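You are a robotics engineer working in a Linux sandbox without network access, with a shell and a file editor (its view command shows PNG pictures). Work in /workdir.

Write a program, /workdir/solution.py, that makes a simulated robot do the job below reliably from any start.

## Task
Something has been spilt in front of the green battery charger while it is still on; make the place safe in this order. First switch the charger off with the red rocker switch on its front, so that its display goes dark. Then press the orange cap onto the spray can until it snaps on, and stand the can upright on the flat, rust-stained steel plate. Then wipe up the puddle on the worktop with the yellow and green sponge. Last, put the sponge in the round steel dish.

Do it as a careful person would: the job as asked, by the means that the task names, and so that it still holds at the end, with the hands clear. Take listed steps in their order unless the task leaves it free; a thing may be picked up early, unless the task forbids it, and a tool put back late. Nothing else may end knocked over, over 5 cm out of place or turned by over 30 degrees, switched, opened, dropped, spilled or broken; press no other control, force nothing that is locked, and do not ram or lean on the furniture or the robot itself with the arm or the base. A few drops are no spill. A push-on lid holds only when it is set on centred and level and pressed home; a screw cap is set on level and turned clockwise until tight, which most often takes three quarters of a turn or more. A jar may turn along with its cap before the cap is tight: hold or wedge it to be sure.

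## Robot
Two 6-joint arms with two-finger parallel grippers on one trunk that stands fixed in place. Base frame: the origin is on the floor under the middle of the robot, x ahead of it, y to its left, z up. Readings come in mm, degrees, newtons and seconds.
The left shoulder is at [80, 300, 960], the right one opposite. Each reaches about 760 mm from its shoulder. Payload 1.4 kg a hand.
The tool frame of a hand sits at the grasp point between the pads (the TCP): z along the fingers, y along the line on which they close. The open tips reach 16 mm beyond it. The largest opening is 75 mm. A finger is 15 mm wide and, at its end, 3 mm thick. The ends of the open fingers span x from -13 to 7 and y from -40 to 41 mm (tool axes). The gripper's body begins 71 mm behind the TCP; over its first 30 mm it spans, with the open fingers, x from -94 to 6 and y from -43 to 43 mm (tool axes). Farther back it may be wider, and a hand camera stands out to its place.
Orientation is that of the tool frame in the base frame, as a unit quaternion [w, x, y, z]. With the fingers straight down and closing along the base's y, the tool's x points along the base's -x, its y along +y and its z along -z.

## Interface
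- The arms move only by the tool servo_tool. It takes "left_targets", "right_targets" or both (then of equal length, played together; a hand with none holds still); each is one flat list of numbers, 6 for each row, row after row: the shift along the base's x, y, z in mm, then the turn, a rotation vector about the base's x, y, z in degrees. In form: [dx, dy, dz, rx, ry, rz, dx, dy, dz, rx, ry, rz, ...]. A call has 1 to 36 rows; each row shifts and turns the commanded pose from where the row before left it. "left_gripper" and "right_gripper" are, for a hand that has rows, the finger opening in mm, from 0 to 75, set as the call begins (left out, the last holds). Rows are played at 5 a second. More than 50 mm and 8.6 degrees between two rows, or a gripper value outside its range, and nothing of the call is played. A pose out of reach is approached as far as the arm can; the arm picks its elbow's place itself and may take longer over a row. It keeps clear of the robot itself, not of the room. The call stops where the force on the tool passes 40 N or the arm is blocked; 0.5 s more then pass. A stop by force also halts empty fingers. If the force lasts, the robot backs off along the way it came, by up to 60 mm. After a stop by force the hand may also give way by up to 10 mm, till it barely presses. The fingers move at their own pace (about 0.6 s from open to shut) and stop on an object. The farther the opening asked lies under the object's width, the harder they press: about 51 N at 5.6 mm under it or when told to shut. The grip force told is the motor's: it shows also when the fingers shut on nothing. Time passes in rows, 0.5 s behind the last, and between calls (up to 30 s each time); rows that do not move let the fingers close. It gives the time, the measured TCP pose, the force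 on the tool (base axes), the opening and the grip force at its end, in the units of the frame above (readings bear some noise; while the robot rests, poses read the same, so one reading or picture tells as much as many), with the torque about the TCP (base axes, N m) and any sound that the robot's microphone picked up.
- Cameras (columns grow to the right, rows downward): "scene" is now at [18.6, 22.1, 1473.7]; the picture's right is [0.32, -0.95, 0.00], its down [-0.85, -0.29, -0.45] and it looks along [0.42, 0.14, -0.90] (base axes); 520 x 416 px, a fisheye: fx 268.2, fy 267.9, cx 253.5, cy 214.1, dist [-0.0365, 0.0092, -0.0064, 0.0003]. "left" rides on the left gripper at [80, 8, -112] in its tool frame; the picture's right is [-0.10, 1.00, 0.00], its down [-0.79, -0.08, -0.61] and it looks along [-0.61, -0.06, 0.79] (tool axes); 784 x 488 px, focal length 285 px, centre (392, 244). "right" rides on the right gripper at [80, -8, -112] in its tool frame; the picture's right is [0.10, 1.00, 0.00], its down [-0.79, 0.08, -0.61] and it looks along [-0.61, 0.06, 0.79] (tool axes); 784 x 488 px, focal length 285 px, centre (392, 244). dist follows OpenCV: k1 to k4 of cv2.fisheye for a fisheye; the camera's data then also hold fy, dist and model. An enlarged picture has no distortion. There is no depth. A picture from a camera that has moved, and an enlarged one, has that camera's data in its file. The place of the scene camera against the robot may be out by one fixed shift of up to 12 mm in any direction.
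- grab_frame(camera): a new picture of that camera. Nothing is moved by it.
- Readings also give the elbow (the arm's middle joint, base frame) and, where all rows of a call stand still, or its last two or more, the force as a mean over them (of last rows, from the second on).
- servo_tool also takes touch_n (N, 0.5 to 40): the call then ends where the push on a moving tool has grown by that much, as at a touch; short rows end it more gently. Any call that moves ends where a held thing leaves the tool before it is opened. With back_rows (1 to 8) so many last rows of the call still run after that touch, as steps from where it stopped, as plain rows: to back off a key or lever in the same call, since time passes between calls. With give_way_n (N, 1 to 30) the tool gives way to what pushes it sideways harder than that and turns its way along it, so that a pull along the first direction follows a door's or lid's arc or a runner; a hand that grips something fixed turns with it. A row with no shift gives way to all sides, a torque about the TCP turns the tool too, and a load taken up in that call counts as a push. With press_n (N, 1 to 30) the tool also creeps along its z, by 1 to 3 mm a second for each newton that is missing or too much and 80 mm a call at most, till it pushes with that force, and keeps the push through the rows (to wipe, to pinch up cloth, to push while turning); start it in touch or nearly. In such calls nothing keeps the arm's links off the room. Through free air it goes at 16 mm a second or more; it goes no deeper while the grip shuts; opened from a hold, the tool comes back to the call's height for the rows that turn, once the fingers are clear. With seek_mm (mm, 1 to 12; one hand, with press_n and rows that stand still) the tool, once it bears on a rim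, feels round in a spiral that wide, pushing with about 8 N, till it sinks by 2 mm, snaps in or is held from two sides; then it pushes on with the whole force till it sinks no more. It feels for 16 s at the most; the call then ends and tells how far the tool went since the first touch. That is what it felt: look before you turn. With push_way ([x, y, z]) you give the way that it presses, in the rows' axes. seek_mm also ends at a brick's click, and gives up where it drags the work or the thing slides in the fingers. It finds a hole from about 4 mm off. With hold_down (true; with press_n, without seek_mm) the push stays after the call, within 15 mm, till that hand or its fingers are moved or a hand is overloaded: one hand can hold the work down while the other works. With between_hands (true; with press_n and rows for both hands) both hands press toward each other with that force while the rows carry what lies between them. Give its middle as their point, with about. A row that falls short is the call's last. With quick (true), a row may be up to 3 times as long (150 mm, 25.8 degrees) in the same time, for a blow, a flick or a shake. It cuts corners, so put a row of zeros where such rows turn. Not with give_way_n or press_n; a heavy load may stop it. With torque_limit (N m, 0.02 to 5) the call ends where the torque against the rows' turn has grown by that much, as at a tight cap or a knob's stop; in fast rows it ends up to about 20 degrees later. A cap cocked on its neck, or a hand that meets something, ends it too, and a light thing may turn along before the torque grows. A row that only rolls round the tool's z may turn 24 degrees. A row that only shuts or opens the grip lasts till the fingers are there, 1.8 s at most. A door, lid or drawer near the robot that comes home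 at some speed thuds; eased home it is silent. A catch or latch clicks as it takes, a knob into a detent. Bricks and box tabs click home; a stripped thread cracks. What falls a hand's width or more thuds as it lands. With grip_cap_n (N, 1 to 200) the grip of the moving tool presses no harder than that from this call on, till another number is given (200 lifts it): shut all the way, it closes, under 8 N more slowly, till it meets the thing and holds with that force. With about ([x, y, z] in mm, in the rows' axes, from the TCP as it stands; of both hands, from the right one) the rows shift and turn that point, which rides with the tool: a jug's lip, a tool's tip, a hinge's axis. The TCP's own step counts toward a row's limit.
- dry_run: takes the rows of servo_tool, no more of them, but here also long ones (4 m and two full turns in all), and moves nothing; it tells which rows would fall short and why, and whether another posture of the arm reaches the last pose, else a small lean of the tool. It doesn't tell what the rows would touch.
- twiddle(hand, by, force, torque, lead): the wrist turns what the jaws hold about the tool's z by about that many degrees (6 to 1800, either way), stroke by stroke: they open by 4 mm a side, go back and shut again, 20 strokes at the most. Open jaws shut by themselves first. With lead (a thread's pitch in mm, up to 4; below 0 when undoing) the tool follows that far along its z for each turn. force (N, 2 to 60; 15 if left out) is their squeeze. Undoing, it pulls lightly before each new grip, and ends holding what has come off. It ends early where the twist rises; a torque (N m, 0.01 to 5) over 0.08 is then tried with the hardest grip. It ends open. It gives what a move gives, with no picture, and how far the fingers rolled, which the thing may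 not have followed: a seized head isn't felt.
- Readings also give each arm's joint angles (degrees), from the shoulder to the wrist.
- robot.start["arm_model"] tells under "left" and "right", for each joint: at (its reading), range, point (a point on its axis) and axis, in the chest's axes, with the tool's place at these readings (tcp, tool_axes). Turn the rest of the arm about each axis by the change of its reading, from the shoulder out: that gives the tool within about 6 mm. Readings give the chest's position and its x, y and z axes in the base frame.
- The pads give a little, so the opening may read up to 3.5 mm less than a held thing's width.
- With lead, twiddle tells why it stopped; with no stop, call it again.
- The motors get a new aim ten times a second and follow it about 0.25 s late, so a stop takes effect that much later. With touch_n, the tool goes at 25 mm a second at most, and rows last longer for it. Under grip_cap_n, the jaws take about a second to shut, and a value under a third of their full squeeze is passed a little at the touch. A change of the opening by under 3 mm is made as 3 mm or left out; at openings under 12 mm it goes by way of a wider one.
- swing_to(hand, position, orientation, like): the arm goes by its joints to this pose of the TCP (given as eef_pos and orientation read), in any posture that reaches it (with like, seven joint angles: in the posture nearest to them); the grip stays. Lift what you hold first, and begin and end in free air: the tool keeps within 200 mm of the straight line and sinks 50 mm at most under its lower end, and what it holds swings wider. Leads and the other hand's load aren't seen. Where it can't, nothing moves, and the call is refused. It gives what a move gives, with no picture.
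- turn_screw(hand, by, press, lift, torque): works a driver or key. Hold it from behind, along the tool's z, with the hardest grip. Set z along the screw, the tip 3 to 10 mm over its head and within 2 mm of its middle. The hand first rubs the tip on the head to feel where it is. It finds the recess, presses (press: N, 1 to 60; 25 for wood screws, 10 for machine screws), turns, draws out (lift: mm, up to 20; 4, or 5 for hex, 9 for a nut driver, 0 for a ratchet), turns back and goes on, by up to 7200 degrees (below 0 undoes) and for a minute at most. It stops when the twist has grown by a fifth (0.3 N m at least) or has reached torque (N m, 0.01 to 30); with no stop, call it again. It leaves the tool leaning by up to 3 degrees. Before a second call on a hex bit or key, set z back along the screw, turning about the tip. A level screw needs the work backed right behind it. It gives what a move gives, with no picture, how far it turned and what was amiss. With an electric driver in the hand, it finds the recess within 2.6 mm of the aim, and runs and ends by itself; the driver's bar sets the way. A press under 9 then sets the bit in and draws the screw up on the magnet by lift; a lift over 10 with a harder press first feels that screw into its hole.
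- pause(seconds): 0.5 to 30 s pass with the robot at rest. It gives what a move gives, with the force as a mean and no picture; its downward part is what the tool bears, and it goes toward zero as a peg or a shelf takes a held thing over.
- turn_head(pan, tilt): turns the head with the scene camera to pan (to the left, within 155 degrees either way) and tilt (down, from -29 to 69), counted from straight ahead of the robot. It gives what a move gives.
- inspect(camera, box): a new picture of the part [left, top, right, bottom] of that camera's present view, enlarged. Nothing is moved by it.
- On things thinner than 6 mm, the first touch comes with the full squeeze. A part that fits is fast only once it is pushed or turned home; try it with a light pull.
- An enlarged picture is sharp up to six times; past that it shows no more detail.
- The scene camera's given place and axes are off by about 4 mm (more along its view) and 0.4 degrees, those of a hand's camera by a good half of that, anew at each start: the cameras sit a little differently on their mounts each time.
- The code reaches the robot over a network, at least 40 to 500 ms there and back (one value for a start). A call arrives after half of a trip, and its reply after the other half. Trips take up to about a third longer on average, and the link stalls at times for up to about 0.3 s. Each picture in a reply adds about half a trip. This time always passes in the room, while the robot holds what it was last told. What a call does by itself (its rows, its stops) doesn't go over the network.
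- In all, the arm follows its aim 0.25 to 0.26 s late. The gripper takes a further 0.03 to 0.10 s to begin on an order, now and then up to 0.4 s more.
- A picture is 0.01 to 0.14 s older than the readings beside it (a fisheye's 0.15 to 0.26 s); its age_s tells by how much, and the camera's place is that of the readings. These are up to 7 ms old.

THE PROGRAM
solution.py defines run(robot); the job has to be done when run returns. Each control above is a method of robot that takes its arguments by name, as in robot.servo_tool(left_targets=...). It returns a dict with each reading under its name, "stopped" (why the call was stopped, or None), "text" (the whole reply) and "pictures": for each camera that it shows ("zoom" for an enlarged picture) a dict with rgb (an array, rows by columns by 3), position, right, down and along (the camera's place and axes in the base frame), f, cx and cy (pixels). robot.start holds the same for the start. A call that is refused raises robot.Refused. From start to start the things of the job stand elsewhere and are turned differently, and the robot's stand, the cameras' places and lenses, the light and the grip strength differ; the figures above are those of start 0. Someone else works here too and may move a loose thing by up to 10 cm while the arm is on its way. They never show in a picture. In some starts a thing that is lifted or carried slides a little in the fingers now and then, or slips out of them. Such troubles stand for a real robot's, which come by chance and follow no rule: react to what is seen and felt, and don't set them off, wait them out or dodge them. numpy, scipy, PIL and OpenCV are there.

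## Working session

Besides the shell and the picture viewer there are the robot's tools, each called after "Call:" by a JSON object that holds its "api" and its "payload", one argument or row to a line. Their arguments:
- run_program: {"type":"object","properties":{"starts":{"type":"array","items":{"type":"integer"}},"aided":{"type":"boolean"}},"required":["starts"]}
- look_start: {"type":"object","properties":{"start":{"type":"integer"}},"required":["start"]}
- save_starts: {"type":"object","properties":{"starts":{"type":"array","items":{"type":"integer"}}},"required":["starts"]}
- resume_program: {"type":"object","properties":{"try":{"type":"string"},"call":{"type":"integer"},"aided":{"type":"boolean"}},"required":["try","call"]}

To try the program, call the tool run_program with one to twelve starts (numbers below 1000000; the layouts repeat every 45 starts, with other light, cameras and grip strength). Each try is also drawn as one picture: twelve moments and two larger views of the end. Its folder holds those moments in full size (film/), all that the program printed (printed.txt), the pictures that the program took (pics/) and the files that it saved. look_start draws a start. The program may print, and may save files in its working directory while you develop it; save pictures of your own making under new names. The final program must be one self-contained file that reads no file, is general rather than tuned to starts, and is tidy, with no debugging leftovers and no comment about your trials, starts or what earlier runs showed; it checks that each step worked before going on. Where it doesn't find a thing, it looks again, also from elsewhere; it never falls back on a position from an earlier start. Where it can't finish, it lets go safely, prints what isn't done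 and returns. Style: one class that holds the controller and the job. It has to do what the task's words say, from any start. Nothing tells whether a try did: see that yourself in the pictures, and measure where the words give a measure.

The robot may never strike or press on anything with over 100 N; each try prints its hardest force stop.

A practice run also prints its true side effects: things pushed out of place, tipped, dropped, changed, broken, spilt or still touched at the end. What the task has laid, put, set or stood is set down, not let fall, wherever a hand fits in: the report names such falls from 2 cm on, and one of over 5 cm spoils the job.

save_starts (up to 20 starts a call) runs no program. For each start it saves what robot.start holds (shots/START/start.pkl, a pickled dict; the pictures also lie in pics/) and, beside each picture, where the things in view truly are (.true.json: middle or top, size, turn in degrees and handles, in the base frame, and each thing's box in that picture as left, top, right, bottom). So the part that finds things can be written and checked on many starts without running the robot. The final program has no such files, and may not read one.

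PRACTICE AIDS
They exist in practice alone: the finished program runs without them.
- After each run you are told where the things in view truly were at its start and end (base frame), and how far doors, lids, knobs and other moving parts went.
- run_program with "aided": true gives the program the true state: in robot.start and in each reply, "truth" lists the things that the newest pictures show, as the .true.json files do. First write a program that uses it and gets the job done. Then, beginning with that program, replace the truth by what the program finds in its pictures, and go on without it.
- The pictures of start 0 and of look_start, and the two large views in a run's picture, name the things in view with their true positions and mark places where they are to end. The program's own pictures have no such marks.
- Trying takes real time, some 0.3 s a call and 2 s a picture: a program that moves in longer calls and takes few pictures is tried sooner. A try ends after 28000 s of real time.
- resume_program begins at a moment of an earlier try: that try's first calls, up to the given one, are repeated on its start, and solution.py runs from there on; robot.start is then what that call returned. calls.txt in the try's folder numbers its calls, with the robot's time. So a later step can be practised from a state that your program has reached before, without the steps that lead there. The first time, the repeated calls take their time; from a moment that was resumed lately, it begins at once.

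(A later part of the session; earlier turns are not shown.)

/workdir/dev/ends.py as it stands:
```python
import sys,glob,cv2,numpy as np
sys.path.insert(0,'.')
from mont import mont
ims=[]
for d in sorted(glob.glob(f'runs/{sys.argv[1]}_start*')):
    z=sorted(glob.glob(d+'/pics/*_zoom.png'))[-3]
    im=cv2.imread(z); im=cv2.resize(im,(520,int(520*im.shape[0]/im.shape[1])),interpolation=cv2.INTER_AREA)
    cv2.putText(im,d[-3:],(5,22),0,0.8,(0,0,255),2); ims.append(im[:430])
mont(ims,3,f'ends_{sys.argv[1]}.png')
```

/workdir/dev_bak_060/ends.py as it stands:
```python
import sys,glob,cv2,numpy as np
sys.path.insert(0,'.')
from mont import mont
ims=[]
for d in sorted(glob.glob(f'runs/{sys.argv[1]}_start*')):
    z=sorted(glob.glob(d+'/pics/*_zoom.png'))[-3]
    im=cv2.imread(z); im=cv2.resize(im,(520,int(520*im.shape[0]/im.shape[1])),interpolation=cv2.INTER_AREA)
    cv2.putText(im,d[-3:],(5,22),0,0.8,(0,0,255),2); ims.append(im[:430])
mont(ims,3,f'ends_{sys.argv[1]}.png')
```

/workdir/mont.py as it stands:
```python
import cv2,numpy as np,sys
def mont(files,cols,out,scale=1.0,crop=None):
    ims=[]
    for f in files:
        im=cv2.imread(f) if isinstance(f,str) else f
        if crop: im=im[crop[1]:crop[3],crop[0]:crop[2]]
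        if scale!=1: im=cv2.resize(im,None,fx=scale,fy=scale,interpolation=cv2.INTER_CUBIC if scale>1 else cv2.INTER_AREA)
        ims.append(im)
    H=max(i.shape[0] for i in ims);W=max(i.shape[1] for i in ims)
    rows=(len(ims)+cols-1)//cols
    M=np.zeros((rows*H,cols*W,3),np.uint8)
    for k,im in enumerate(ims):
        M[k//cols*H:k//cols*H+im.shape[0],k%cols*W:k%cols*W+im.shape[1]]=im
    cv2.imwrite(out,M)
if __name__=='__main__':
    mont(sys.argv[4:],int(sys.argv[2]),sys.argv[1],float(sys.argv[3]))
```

Call:
{"api": "run_program", "payload": {
  "starts": [240,241,242,243,244,245,246,247,248,249,250,251]
}}

```text
start 240: the program ran to its end; ended at 296 s after 193 calls; force stops 0; side effects: none; picture: runs/067_start240/film.png
truly, at the start (base frame, mm): charger switch middle [719.0, 180.0, 979.0], turned to 12.0 degrees (shut -12.0, open 12.0); brake cleaner can middle [619.0, 261.0, 991.0], turned 0.0 degrees; steel plate middle [591.0, 374.0, 916.0], turned 176.0 degrees; sponge middle [575.0, -263.0, 926.0]; steel parts dish middle [711.0, -317.0, 931.0], turned -91.0 degrees; lid middle [600.0, 140.0, 933.0], turned -90.0 degrees; eighth drawer middle [710.0, -505.0, 757.0], slid to 0.0 (shut 0.0, open 420.0); battery charger middle [800.0, 240.0, 997.0], turned -90.0 degrees; seventh drawer middle [710.0, 49.0, 757.0], slid to 0.0 (shut 0.0, open 420.0); socket case lid middle [671.0, 634.0, 920.0], turned to -0.0 degrees (shut 180.0, open 0.0); red charger lead middle [817.0, 187.0, 921.0]; black charger lead middle [830.0, 236.0, 915.0]; sixth drawer middle [710.0, 580.0, 757.0], slid to 0.0 (shut 0.0, open 420.0)
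truly, at the end (base frame, mm): charger switch middle [719.0, 180.0, 977.0], turned to -12.0 degrees (shut -12.0, open 12.0); brake cleaner can middle [593.0, 371.0, 1003.0], turned 12.0 degrees; steel plate middle [591.0, 374.0, 916.0], turned 176.0 degrees; sponge middle [718.0, -311.0, 940.0]; steel parts dish middle [711.0, -317.0, 931.0], turned -91.0 degrees; lid middle [593.0, 371.0, 1075.0], turned -70.0 degrees
truly, parts that move: charger switch turns from -12 (shut) to 12 (open) degrees: 12 at the start, -12 to 12 on the way, -12 at the end; eighth drawer slides from 0 (shut) to 420 (open) mm: 0 at the start, 0 to 0 on the way, 0 at the end; seventh drawer slides from 0 (shut) to 420 (open) mm: 0 at the start, 0 to 0 on the way, 0 at the end; socket case lid turns from 180 (shut) to 0 (open) degrees: -0 at the start, -0 to -0 on the way, -0 at the end; sixth drawer slides from 0 (shut) to 420 (open) mm: 0 at the start, 0 to 0 on the way, 0 at the end; nail slides from 0 (shut) to 32 (open) mm: 0 at the start, 0 to 0 on the way, 0 at the end; boost switch turns from -12 (shut) to 12 (open) degrees: -12 at the start, -12 to -12 on the way, -12 at the end; air switch turns from -12 (shut) to 12 (open) degrees: -12 at the start, -12 to -12 on the way, -12 at the end
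The job is done.

start 241: the program ran to its end; ended at 354 s after 221 calls; force stops 0; side effects: none; picture: runs/067_start241/film.png
truly, at the start (base frame, mm): charger switch middle [719.0, 130.0, 979.0], turned to 12.0 degrees (shut -12.0, open 12.0); brake cleaner can middle [563.0, 204.0, 991.0], turned 165.0 degrees; steel plate middle [620.0, 315.0, 916.0], turned 0.0 degrees; sponge middle [578.0, -299.0, 926.0]; steel parts dish middle [715.0, -356.0, 931.0], turned -91.0 degrees; lid middle [600.0, 90.0, 933.0], turned -90.0 degrees; socket case lid middle [671.0, 584.0, 920.0], turned to -0.0 degrees (shut 180.0, open 0.0); sixth drawer middle [710.0, 530.0, 757.0], slid to 0.0 (shut 0.0, open 420.0); eighth drawer middle [710.0, -555.0, 757.0], slid to 0.0 (shut 0.0, open 420.0); battery charger middle [800.0, 190.0, 997.0], turned -90.0 degrees; black charger lead middle [830.0, 186.0, 915.0]; red charger lead middle [817.0, 137.0, 921.0]
truly, at the end (base frame, mm): charger switch middle [719.0, 130.0, 977.0], turned to -12.0 degrees (shut -12.0, open 12.0); brake cleaner can middle [627.0, 314.0, 1003.0], turned 171.0 degrees; steel plate middle [620.0, 315.0, 916.0], turned 0.0 degrees; sponge middle [712.0, -356.0, 940.0]; steel parts dish middle [715.0, -356.0, 931.0], turned -91.0 degrees; lid middle [627.0, 314.0, 1075.0], turned -99.0 degrees
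truly, parts that move: charger switch turns from -12 (shut) to 12 (open) degrees: 12 at the start, -12 to 12 on the way, -12 at the end; socket case lid turns from 180 (shut) to 0 (open) degrees: -0 at the start, -0 to -0 on the way, -0 at the end; sixth drawer slides from 0 (shut) to 420 (open) mm: 0 at the start, 0 to 0 on the way, 0 at the end; eighth drawer slides from 0 (shut) to 420 (open) mm: 0 at the start, 0 to 0 on the way, 0 at the end; seventh drawer slides from 0 (shut) to 420 (open) mm: 0 at the start, 0 to 0 on the way, 0 at the end; nail slides from 0 (shut) to 32 (open) mm: 0 at the start, 0 to 0 on the way, 0 at the end; boost switch turns from -12 (shut) to 12 (open) degrees: -12 at the start, -12 to -12 on the way, -12 at the end; air switch turns from -12 (shut) to 12 (open) degrees: -12 at the start, -12 to -12 on the way, -12 at the end
The job is done.

start 242: the program ran to its end; ended at 395 s after 215 calls; force stops 0; side effects: none; picture: runs/067_start242/film.png
truly, at the start (base frame, mm): charger switch middle [669.0, 230.0, 979.0], turned to 12.0 degrees (shut -12.0, open 12.0); brake cleaner can middle [619.0, 291.0, 991.0], turned -113.0 degrees; steel plate middle [570.0, 415.0, 916.0], turned 0.0 degrees; sponge middle [533.0, -204.0, 926.0]; steel parts dish middle [667.0, -273.0, 931.0], turned -88.0 degrees; lid middle [550.0, 190.0, 933.0], turned -90.0 degrees; eighth drawer middle [660.0, -455.0, 757.0], slid to 0.0 (shut 0.0, open 420.0); seventh drawer middle [660.0, 99.0, 757.0], slid to 0.0 (shut 0.0, open 420.0); battery charger middle [750.0, 290.0, 997.0], turned -90.0 degrees; red charger lead middle [767.0, 237.0, 921.0]; black charger lead middle [780.0, 286.0, 915.0]; air chuck middle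 [775.0, -442.0, 919.0], turned -180.0 degrees; black charger clamp middle [755.0, 83.0, 919.0], turned 180.0 degrees; red charger clamp middle [785.0, 102.0, 937.0], turned -167.0 degrees; sixth drawer middle [660.0, 630.0, 757.0], slid to 0.0 (shut 0.0, open 420.0); air hose middle [841.0, -275.0, 916.0]
truly, at the end (base frame, mm): charger switch middle [669.0, 230.0, 977.0], turned to -12.0 degrees (shut -12.0, open 12.0); brake cleaner can middle [572.0, 416.0, 1003.0], turned -99.0 degrees; steel plate middle [570.0, 415.0, 916.0], turned 0.0 degrees; sponge middle [672.0, -272.0, 940.0]; steel parts dish middle [667.0, -273.0, 931.0], turned -88.0 degrees; lid middle [572.0, 416.0, 1075.0], turned -66.0 degrees
truly, parts that move: charger switch turns from -12 (shut) to 12 (open) degrees: 12 at the start, -12 to 12 on the way, -12 at the end; eighth drawer slides from 0 (shut) to 420 (open) mm: 0 at the start, 0 to 0 on the way, 0 at the end; seventh drawer slides from 0 (shut) to 420 (open) mm: 0 at the start, 0 to 0 on the way, 0 at the end; sixth drawer slides from 0 (shut) to 420 (open) mm: 0 at the start, 0 to 0 on the way, 0 at the end; socket case lid turns from 180 (shut) to 0 (open) degrees: -0 at the start, -0 to -0 on the way, -0 at the end; nail slides from 0 (shut) to 32 (open) mm: 0 at the start, 0 to 0 on the way, 0 at the end; air switch turns from -12 (shut) to 12 (open) degrees: -12 at the start, -12 to -12 on the way, -12 at the end; light button slides from 0 (shut) to 2 (open) mm: -0 at the start, -0 to -0 on the way, -0 at the end
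The job is done.

start 243: the program ran to its end; ended at 294 s after 213 calls; force stops 0; side effects: none; picture: runs/067_start243/film.png
truly, at the start (base frame, mm): charger switch middle [619.0, 130.0, 979.0], turned to 12.0 degrees (shut -12.0, open 12.0); brake cleaner can middle [547.0, 173.0, 991.0], turned -172.0 degrees; steel plate middle [526.0, 317.0, 916.0], turned -179.0 degrees; sponge middle [584.0, -261.0, 926.0]; steel parts dish middle [572.0, -413.0, 931.0], turned -94.0 degrees; lid middle [500.0, 90.0, 933.0], turned -90.0 degrees; socket case lid middle [571.0, 584.0, 920.0], turned to -0.0 degrees (shut 180.0, open 0.0); sixth drawer middle [610.0, 530.0, 757.0], slid to 0.0 (shut 0.0, open 420.0); eighth drawer middle [610.0, -555.0, 757.0], slid to 0.0 (shut 0.0, open 420.0); battery charger middle [700.0, 190.0, 997.0], turned -90.0 degrees; black charger lead middle [730.0, 186.0, 915.0]; red charger lead middle [717.0, 137.0, 921.0]; seventh drawer middle [610.0, -1.0, 757.0], slid to 0.0 (shut 0.0, open 420.0)
truly, at the end (base frame, mm): charger switch middle [619.0, 130.0, 977.0], turned to -12.0 degrees (shut -12.0, open 12.0); brake cleaner can middle [526.0, 321.0, 1003.0], turned -155.0 degrees; steel plate middle [526.0, 317.0, 916.0], turned -179.0 degrees; sponge middle [520.0, -438.0, 940.0]; steel parts dish middle [514.0, -433.0, 931.0], turned -98.0 degrees; lid middle [526.0, 321.0, 1075.0], turned -101.0 degrees; socket case lid middle [571.0, 584.0, 920.0], turned to -0.0 degrees (shut 180.0, open 0.0)
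truly, parts that move: charger switch turns from -12 (shut) to 12 (open) degrees: 12 at the start, -12 to 12 on the way, -12 at the end; socket case lid turns from 180 (shut) to 0 (open) degrees: -0 at the start, -0 to -0 on the way, -0 at the end; sixth drawer slides from 0 (shut) to 420 (open) mm: 0 at the start, 0 to 0 on the way, 0 at the end; eighth drawer slides from 0 (shut) to 420 (open) mm: 0 at the start, 0 to 0 on the way, 0 at the end; seventh drawer slides from 0 (shut) to 420 (open) mm: 0 at the start, 0 to 0 on the way, 0 at the end; nail slides from 0 (shut) to 32 (open) mm: 0 at the start, 0 to 0 on the way, 0 at the end; test button slides from 0 (shut) to 2 (open) mm: -0 at the start, -0 to -0 on the way, -0 at the end; light button slides from 0 (shut) to 2 (open) mm: -0 at the start, -0 to -0 on the way, -0 at the end
The job is done.

start 244: the program ran to its end; ended at 275 s after 192 calls; force stops 0; side effects: none; picture: runs/067_start244/film.png
truly, at the start (base frame, mm): charger switch middle [669.0, 130.0, 979.0], turned to 12.0 degrees (shut -12.0, open 12.0); brake cleaner can middle [570.0, 184.0, 991.0], turned 86.0 degrees; steel plate middle [570.0, 315.0, 916.0], turned 0.0 degrees; sponge middle [534.0, -265.0, 926.0]; steel parts dish middle [621.0, -428.0, 931.0], turned 32.0 degrees; lid middle [550.0, 90.0, 933.0], turned -90.0 degrees; eighth drawer middle [660.0, -555.0, 757.0], slid to 0.0 (shut 0.0, open 420.0); seventh drawer middle [660.0, -1.0, 757.0], slid to 0.0 (shut 0.0, open 420.0); 13 mm wrench middle [816.0, -210.0, 914.0], turned 10.0 degrees
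truly, at the end (base frame, mm): charger switch middle [669.0, 130.0, 977.0], turned to -12.0 degrees (shut -12.0, open 12.0); brake cleaner can middle [572.0, 310.0, 1003.0], turned 102.0 degrees; steel plate middle [570.0, 315.0, 916.0], turned 0.0 degrees; sponge middle [621.0, -428.0, 940.0]; steel parts dish middle [621.0, -428.0, 931.0], turned 32.0 degrees; lid middle [572.0, 310.0, 1075.0], turned -119.0 degrees; socket case lid middle [621.0, 584.0, 920.0], turned to -0.0 degrees (shut 180.0, open 0.0)
truly, parts that move: charger switch turns from -12 (shut) to 12 (open) degrees: 12 at the start, -12 to 12 on the way, -12 at the end; eighth drawer slides from 0 (shut) to 420 (open) mm: 0 at the start, 0 to 0 on the way, 0 at the end; seventh drawer slides from 0 (shut) to 420 (open) mm: 0 at the start, 0 to 0 on the way, 0 at the end; socket case lid turns from 180 (shut) to 0 (open) degrees: -0 at the start, -0 to -0 on the way, -0 at the end; sixth drawer slides from 0 (shut) to 420 (open) mm: 0 at the start, 0 to 0 on the way, 0 at the end; nail slides from 0 (shut) to 32 (open) mm: 0 at the start, 0 to 0 on the way, 0 at the end; boost switch turns from -12 (shut) to 12 (open) degrees: -12 at the start, -12 to -12 on the way, -12 at the end; air switch turns from -12 (shut) to 12 (open) degrees: -12 at the start, -12 to -12 on the way, -12 at the end
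The job is done.

start 245: the program ran to its end; ended at 254 s after 184 calls; force stops 0; side effects: none; picture: runs/067_start245/film.png
truly, at the start (base frame, mm): charger switch middle [669.0, 180.0, 979.0], turned to 12.0 degrees (shut -12.0, open 12.0); brake cleaner can middle [554.0, 231.0, 991.0], turned 57.0 degrees; steel plate middle [570.0, 365.0, 916.0], turned 0.0 degrees; sponge middle [518.0, -276.0, 926.0]; steel parts dish middle [660.0, -280.0, 931.0], turned -90.0 degrees; lid middle [550.0, 140.0, 933.0], turned -90.0 degrees; battery charger middle [750.0, 240.0, 997.0], turned -90.0 degrees; seventh drawer middle [660.0, 49.0, 757.0], slid to 0.0 (shut 0.0, open 420.0); red charger lead middle [767.0, 187.0, 921.0]; black charger lead middle [780.0, 236.0, 915.0]; socket case lid middle [621.0, 634.0, 920.0], turned to -0.0 degrees (shut 180.0, open 0.0); sixth drawer middle [660.0, 580.0, 757.0], slid to 0.0 (shut 0.0, open 420.0); eighth drawer middle [660.0, -505.0, 757.0], slid to 0.0 (shut 0.0, open 420.0); black charger clamp middle [755.0, 33.0, 919.0], turned 180.0 degrees
truly, at the end (base frame, mm): charger switch middle [669.0, 180.0, 977.0], turned to -12.0 degrees (shut -12.0, open 12.0); brake cleaner can middle [573.0, 364.0, 1003.0], turned 74.0 degrees; steel plate middle [570.0, 365.0, 916.0], turned 0.0 degrees; sponge middle [663.0, -282.0, 940.0]; steel parts dish middle [660.0, -280.0, 931.0], turned -90.0 degrees; lid middle [573.0, 364.0, 1075.0], turned -125.0 degrees; socket case lid middle [621.0, 634.0, 920.0], turned to -0.0 degrees (shut 180.0, open 0.0)
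truly, parts that move: charger switch turns from -12 (shut) to 12 (open) degrees: 12 at the start, -12 to 12 on the way, -12 at the end; seventh drawer slides from 0 (shut) to 420 (open) mm: 0 at the start, 0 to 0 on the way, 0 at the end; socket case lid turns from 180 (shut) to 0 (open) degrees: -0 at the start, -0 to -0 on the way, -0 at the end; sixth drawer slides from 0 (shut) to 420 (open) mm: 0 at the start, 0 to 0 on the way, 0 at the end; eighth drawer slides from 0 (shut) to 420 (open) mm: 0 at the start, 0 to 0 on the way, 0 at the end; nail slides from 0 (shut) to 32 (open) mm: 0 at the start, 0 to 0 on the way, 0 at the end; air switch turns from -12 (shut) to 12 (open) degrees: -12 at the start, -12 to -12 on the way, -12 at the end; boost switch turns from -12 (shut) to 12 (open) degrees: -12 at the start, -12 to -12 on the way, -12 at the end
The job is done.

start 246: the program ran to its end; ended at 272 s after 189 calls; force stops 0; side effects: none; picture: runs/067_start246/film.png
truly, at the start (base frame, mm): charger switch middle [719.0, 180.0, 979.0], turned to 12.0 degrees (shut -12.0, open 12.0); brake cleaner can middle [626.0, 240.0, 991.0], turned 120.0 degrees; steel plate middle [620.0, 365.0, 916.0], turned 0.0 degrees; sponge middle [555.0, -202.0, 926.0]; steel parts dish middle [710.0, -340.0, 931.0], turned -94.0 degrees; lid middle [600.0, 140.0, 933.0], turned -90.0 degrees; eighth drawer middle [710.0, -505.0, 757.0], slid to 0.0 (shut 0.0, open 420.0); battery charger middle [800.0, 240.0, 997.0], turned -90.0 degrees; seventh drawer middle [710.0, 49.0, 757.0], slid to 0.0 (shut 0.0, open 420.0); socket case lid middle [671.0, 634.0, 920.0], turned to -0.0 degrees (shut 180.0, open 0.0); red charger lead middle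 [817.0, 187.0, 921.0]; black charger lead middle [830.0, 236.0, 915.0]; sixth drawer middle [710.0, 580.0, 757.0], slid to 0.0 (shut 0.0, open 420.0)
truly, at the end (base frame, mm): charger switch middle [719.0, 180.0, 977.0], turned to -12.0 degrees (shut -12.0, open 12.0); brake cleaner can middle [624.0, 363.0, 1003.0], turned 132.0 degrees; steel plate middle [620.0, 365.0, 916.0], turned 0.0 degrees; sponge middle [718.0, -343.0, 940.0]; steel parts dish middle [710.0, -340.0, 931.0], turned -94.0 degrees; lid middle [624.0, 363.0, 1075.0], turned -79.0 degrees
truly, parts that move: charger switch turns from -12 (shut) to 12 (open) degrees: 12 at the start, -12 to 12 on the way, -12 at the end; eighth drawer slides from 0 (shut) to 420 (open) mm: 0 at the start, 0 to 0 on the way, 0 at the end; seventh drawer slides from 0 (shut) to 420 (open) mm: 0 at the start, 0 to 0 on the way, 0 at the end; socket case lid turns from 180 (shut) to 0 (open) degrees: -0 at the start, -0 to -0 on the way, -0 at the end; sixth drawer slides from 0 (shut) to 420 (open) mm: 0 at the start, 0 to 0 on the way, 0 at the end; nail slides from 0 (shut) to 32 (open) mm: 0 at the start, 0 to 0 on the way, 0 at the end; boost switch turns from -12 (shut) to 12 (open) degrees: -12 at the start, -12 to -12 on the way, -12 at the end; air switch turns from -12 (shut) to 12 (open) degrees: -12 at the start, -12 to -12 on the way, -12 at the end
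The job is done.

start 247: the program ran to its end; ended at 308 s after 216 calls; force stops 0; side effects: none; picture: runs/067_start247/film.png
truly, at the start (base frame, mm): charger switch middle [619.0, 180.0, 979.0], turned to 12.0 degrees (shut -12.0, open 12.0); brake cleaner can middle [571.0, 238.0, 991.0], turned 166.0 degrees; steel plate middle [516.0, 375.0, 916.0], turned 2.0 degrees; sponge middle [582.0, -204.0, 926.0]; steel parts dish middle [527.0, -360.0, 931.0], turned 176.0 degrees; lid middle [500.0, 140.0, 933.0], turned -90.0 degrees; eighth drawer middle [610.0, -505.0, 757.0], slid to 0.0 (shut 0.0, open 420.0); battery charger middle [700.0, 240.0, 997.0], turned -90.0 degrees; seventh drawer middle [610.0, 49.0, 757.0], slid to 0.0 (shut 0.0, open 420.0); socket case lid middle [571.0, 634.0, 920.0], turned to -0.0 degrees (shut 180.0, open 0.0); red charger lead middle [717.0, 187.0, 921.0]; sixth drawer middle [610.0, 580.0, 757.0], slid to 0.0 (shut 0.0, open 420.0)
truly, at the end (base frame, mm): charger switch middle [619.0, 180.0, 977.0], turned to -12.0 degrees (shut -12.0, open 12.0); brake cleaner can middle [521.0, 373.0, 1003.0], turned 171.0 degrees; steel plate middle [516.0, 375.0, 916.0], turned 2.0 degrees; sponge middle [525.0, -355.0, 940.0]; steel parts dish middle [527.0, -360.0, 931.0], turned 177.0 degrees; lid middle [521.0, 373.0, 1075.0], turned -72.0 degrees; socket case lid middle [571.0, 634.0, 920.0], turned to -0.0 degrees (shut 180.0, open 0.0)
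truly, parts that move: charger switch turns from -12 (shut) to 12 (open) degrees: 12 at the start, -12 to 12 on the way, -12 at the end; eighth drawer slides from 0 (shut) to 420 (open) mm: 0 at the start, 0 to 0 on the way, 0 at the end; seventh drawer slides from 0 (shut) to 420 (open) mm: 0 at the start, 0 to 0 on the way, 0 at the end; socket case lid turns from 180 (shut) to 0 (open) degrees: -0 at the start, -0 to -0 on the way, -0 at the end; sixth drawer slides from 0 (shut) to 420 (open) mm: 0 at the start, 0 to 0 on the way, 0 at the end; nail slides from 0 (shut) to 32 (open) mm: 0 at the start, 0 to 0 on the way, 0 at the end; test button slides from 0 (shut) to 2 (open) mm: -0 at the start, -0 to -0 on the way, -0 at the end; light button slides from 0 (shut) to 2 (open) mm: -0 at the start, -0 to -0 on the way, -0 at the end
The job is done.

start 248: the program ran to its end; ended at 311 s after 226 calls; force stops 0; side effects: none; picture: runs/067_start248/film.png
truly, at the start (base frame, mm): charger switch middle [669.0, 180.0, 979.0], turned to 12.0 degrees (shut -12.0, open 12.0); brake cleaner can middle [507.0, 232.0, 991.0], turned 140.0 degrees; steel plate middle [570.0, 365.0, 916.0], turned 0.0 degrees; sponge middle [515.0, -325.0, 926.0]; steel parts dish middle [660.0, -280.0, 931.0], turned -90.0 degrees; lid middle [550.0, 140.0, 933.0], turned -90.0 degrees; eighth drawer middle [660.0, -505.0, 757.0], slid to 0.0 (shut 0.0, open 420.0)
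truly, at the end (base frame, mm): charger switch middle [669.0, 180.0, 977.0], turned to -12.0 degrees (shut -12.0, open 12.0); brake cleaner can middle [570.0, 368.0, 1003.0], turned 157.0 degrees; steel plate middle [570.0, 365.0, 916.0], turned 0.0 degrees; sponge middle [663.0, -278.0, 940.0]; steel parts dish middle [660.0, -280.0, 931.0], turned -90.0 degrees; lid middle [570.0, 368.0, 1075.0], turned -116.0 degrees; socket case lid middle [621.0, 634.0, 920.0], turned to -0.0 degrees (shut 180.0, open 0.0)
truly, parts that move: charger switch turns from -12 (shut) to 12 (open) degrees: 12 at the start, -12 to 12 on the way, -12 at the end; eighth drawer slides from 0 (shut) to 420 (open) mm: 0 at the start, 0 to 0 on the way, 0 at the end; socket case lid turns from 180 (shut) to 0 (open) degrees: -0 at the start, -0 to -0 on the way, -0 at the end; seventh drawer slides from 0 (shut) to 420 (open) mm: 0 at the start, 0 to 0 on the way, 0 at the end; nail slides from 0 (shut) to 32 (open) mm: 0 at the start, 0 to 0 on the way, 0 at the end; sixth drawer slides from 0 (shut) to 420 (open) mm: 0 at the start, 0 to 0 on the way, 0 at the end; air switch turns from -12 (shut) to 12 (open) degrees: -12 at the start, -12 to -12 on the way, -12 at the end; boost switch turns from -12 (shut) to 12 (open) degrees: -12 at the start, -12 to -12 on the way, -12 at the end
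The job is done.

start 249: the program ran to its end; ended at 303 s after 187 calls; force stops 0; side effects: none; picture: runs/067_start249/film.png
truly, at the start (base frame, mm): charger switch middle [669.0, 180.0, 979.0], turned to 12.0 degrees (shut -12.0, open 12.0); brake cleaner can middle [547.0, 240.0, 991.0], turned -57.0 degrees; steel plate middle [570.0, 365.0, 916.0], turned 0.0 degrees; sponge middle [517.0, -231.0, 926.0]; steel parts dish middle [660.0, -280.0, 931.0], turned -90.0 degrees; lid middle [550.0, 140.0, 933.0], turned -90.0 degrees; eighth drawer middle [660.0, -505.0, 757.0], slid to 0.0 (shut 0.0, open 420.0)
truly, at the end (base frame, mm): charger switch middle [669.0, 180.0, 977.0], turned to -12.0 degrees (shut -12.0, open 12.0); brake cleaner can middle [575.0, 372.0, 1003.0], turned -44.0 degrees; steel plate middle [570.0, 365.0, 916.0], turned 0.0 degrees; sponge middle [662.0, -279.0, 940.0]; steel parts dish middle [660.0, -280.0, 931.0], turned -90.0 degrees; lid middle [575.0, 372.0, 1075.0], turned -96.0 degrees; socket case lid middle [621.0, 634.0, 920.0], turned to -0.0 degrees (shut 180.0, open 0.0)
truly, parts that move: charger switch turns from -12 (shut) to 12 (open) degrees: 12 at the start, -12 to 12 on the way, -12 at the end; eighth drawer slides from 0 (shut) to 420 (open) mm: 0 at the start, 0 to 0 on the way, 0 at the end; socket case lid turns from 180 (shut) to 0 (open) degrees: -0 at the start, -0 to -0 on the way, -0 at the end; seventh drawer slides from 0 (shut) to 420 (open) mm: 0 at the start, 0 to 0 on the way, 0 at the end; nail slides from 0 (shut) to 32 (open) mm: 0 at the start, 0 to 0 on the way, 0 at the end; sixth drawer slides from 0 (shut) to 420 (open) mm: 0 at the start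, 0 to 0 on the way, 0 at the end; test button slides from 0 (shut) to 2 (open) mm: -0 at the start, -0 to -0 on the way, -0 at the end; air switch turns from -12 (shut) to 12 (open) degrees: -12 at the start, -12 to -12 on the way, -12 at the end
The job is done.

start 250: the program ran to its end; ended at 270 s after 184 calls; force stops 0; side effects: none; picture: runs/067_start250/film.png
truly, at the start (base frame, mm): charger switch middle [619.0, 180.0, 979.0], turned to 12.0 degrees (shut -12.0, open 12.0); brake cleaner can middle [552.0, 255.0, 991.0], turned -11.0 degrees; steel plate middle [520.0, 365.0, 916.0], turned 0.0 degrees; sponge middle [459.0, -278.0, 926.0]; steel parts dish middle [610.0, -280.0, 931.0], turned -90.0 degrees; lid middle [500.0, 140.0, 933.0], turned -90.0 degrees; eighth drawer middle [610.0, -505.0, 757.0], slid to 0.0 (shut 0.0, open 420.0)
truly, at the end (base frame, mm): charger switch middle [619.0, 180.0, 977.0], turned to -12.0 degrees (shut -12.0, open 12.0); brake cleaner can middle [528.0, 368.0, 1003.0], turned 2.0 degrees; steel plate middle [520.0, 365.0, 916.0], turned 0.0 degrees; sponge middle [612.0, -282.0, 940.0]; steel parts dish middle [610.0, -280.0, 931.0], turned -90.0 degrees; lid middle [528.0, 368.0, 1075.0], turned -62.0 degrees; socket case lid middle [571.0, 634.0, 920.0], turned to -0.0 degrees (shut 180.0, open 0.0)
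truly, parts that move: charger switch turns from -12 (shut) to 12 (open) degrees: 12 at the start, -12 to 12 on the way, -12 at the end; eighth drawer slides from 0 (shut) to 420 (open) mm: 0 at the start, 0 to 0 on the way, 0 at the end; socket case lid turns from 180 (shut) to 0 (open) degrees: -0 at the start, -0 to -0 on the way, -0 at the end; seventh drawer slides from 0 (shut) to 420 (open) mm: 0 at the start, 0 to 0 on the way, 0 at the end; nail slides from 0 (shut) to 32 (open) mm: 0 at the start, 0 to 0 on the way, 0 at the end; sixth drawer slides from 0 (shut) to 420 (open) mm: 0 at the start, 0 to 0 on the way, 0 at the end; air switch turns from -12 (shut) to 12 (open) degrees: -12 at the start, -12 to -12 on the way, -12 at the end; boost switch turns from -12 (shut) to 12 (open) degrees: -12 at the start, -12 to -12 on the way, -12 at the end
The job is done.

start 251: the program ran to its end; ended at 271 s after 194 calls; force stops 0; side effects: none; picture: runs/067_start251/film.png
truly, at the start (base frame, mm): charger switch middle [619.0, 180.0, 979.0], turned to 12.0 degrees (shut -12.0, open 12.0); brake cleaner can middle [540.0, 258.0, 991.0], turned 161.0 degrees; steel plate middle [488.0, 379.0, 916.0], turned -1.0 degrees; sponge middle [533.0, -220.0, 926.0]; steel parts dish middle [606.0, -357.0, 931.0], turned -88.0 degrees; lid middle [500.0, 140.0, 933.0], turned -90.0 degrees; eighth drawer middle [610.0, -505.0, 757.0], slid to 0.0 (shut 0.0, open 420.0); battery charger middle [700.0, 240.0, 997.0], turned -90.0 degrees; seventh drawer middle [610.0, 49.0, 757.0], slid to 0.0 (shut 0.0, open 420.0); socket case lid middle [571.0, 634.0, 920.0], turned to -0.0 degrees (shut 180.0, open 0.0); red charger lead middle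 [717.0, 187.0, 921.0]; black charger lead middle [730.0, 236.0, 915.0]; sixth drawer middle [610.0, 580.0, 757.0], slid to 0.0 (shut 0.0, open 420.0)
truly, at the end (base frame, mm): charger switch middle [619.0, 180.0, 977.0], turned to -12.0 degrees (shut -12.0, open 12.0); brake cleaner can middle [485.0, 384.0, 1003.0], turned 178.0 degrees; steel plate middle [488.0, 379.0, 916.0], turned -1.0 degrees; sponge middle [610.0, -355.0, 940.0]; steel parts dish middle [606.0, -357.0, 931.0], turned -88.0 degrees; lid middle [485.0, 384.0, 1075.0], turned -59.0 degrees; socket case lid middle [571.0, 634.0, 920.0], turned to -0.0 degrees (shut 180.0, open 0.0)
truly, parts that move: charger switch turns from -12 (shut) to 12 (open) degrees: 12 at the start, -12 to 12 on the way, -12 at the end; eighth drawer slides from 0 (shut) to 420 (open) mm: 0 at the start, 0 to 0 on the way, 0 at the end; seventh drawer slides from 0 (shut) to 420 (open) mm: 0 at the start, 0 to 0 on the way, 0 at the end; socket case lid turns from 180 (shut) to 0 (open) degrees: -0 at the start, -0 to -0 on the way, -0 at the end; sixth drawer slides from 0 (shut) to 420 (open) mm: 0 at the start, 0 to 0 on the way, 0 at the end; nail slides from 0 (shut) to 32 (open) mm: 0 at the start, 0 to 0 on the way, 0 at the end; test button slides from 0 (shut) to 2 (open) mm: -0 at the start, -0 to -0 on the way, -0 at the end; boost switch turns from -12 (shut) to 12 (open) degrees: -12 at the start, -12 to -12 on the way, -12 at the end
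The job is done.
```

```bash
cd /workdir && python3 dev/ends.py 067 && for d in runs/067_*; do echo $d $(cat $d/printed.txt | tr '\n' ' '); done; md5sum solution.py
```

```text
runs/067_start240 The job is done.
runs/067_start241 The job is done.
runs/067_start242 The job is done.
runs/067_start243 The job is done.
runs/067_start244 The job is done.
runs/067_start245 The job is done.
runs/067_start246 The job is done.
runs/067_start247 The job is done.
runs/067_start248 The job is done.
runs/067_start249 The job is done.
runs/067_start250 The job is done.
runs/067_start251 The job is done.
6d039ae5d1d85a7a3104df0ba05282a7  solution.py
```

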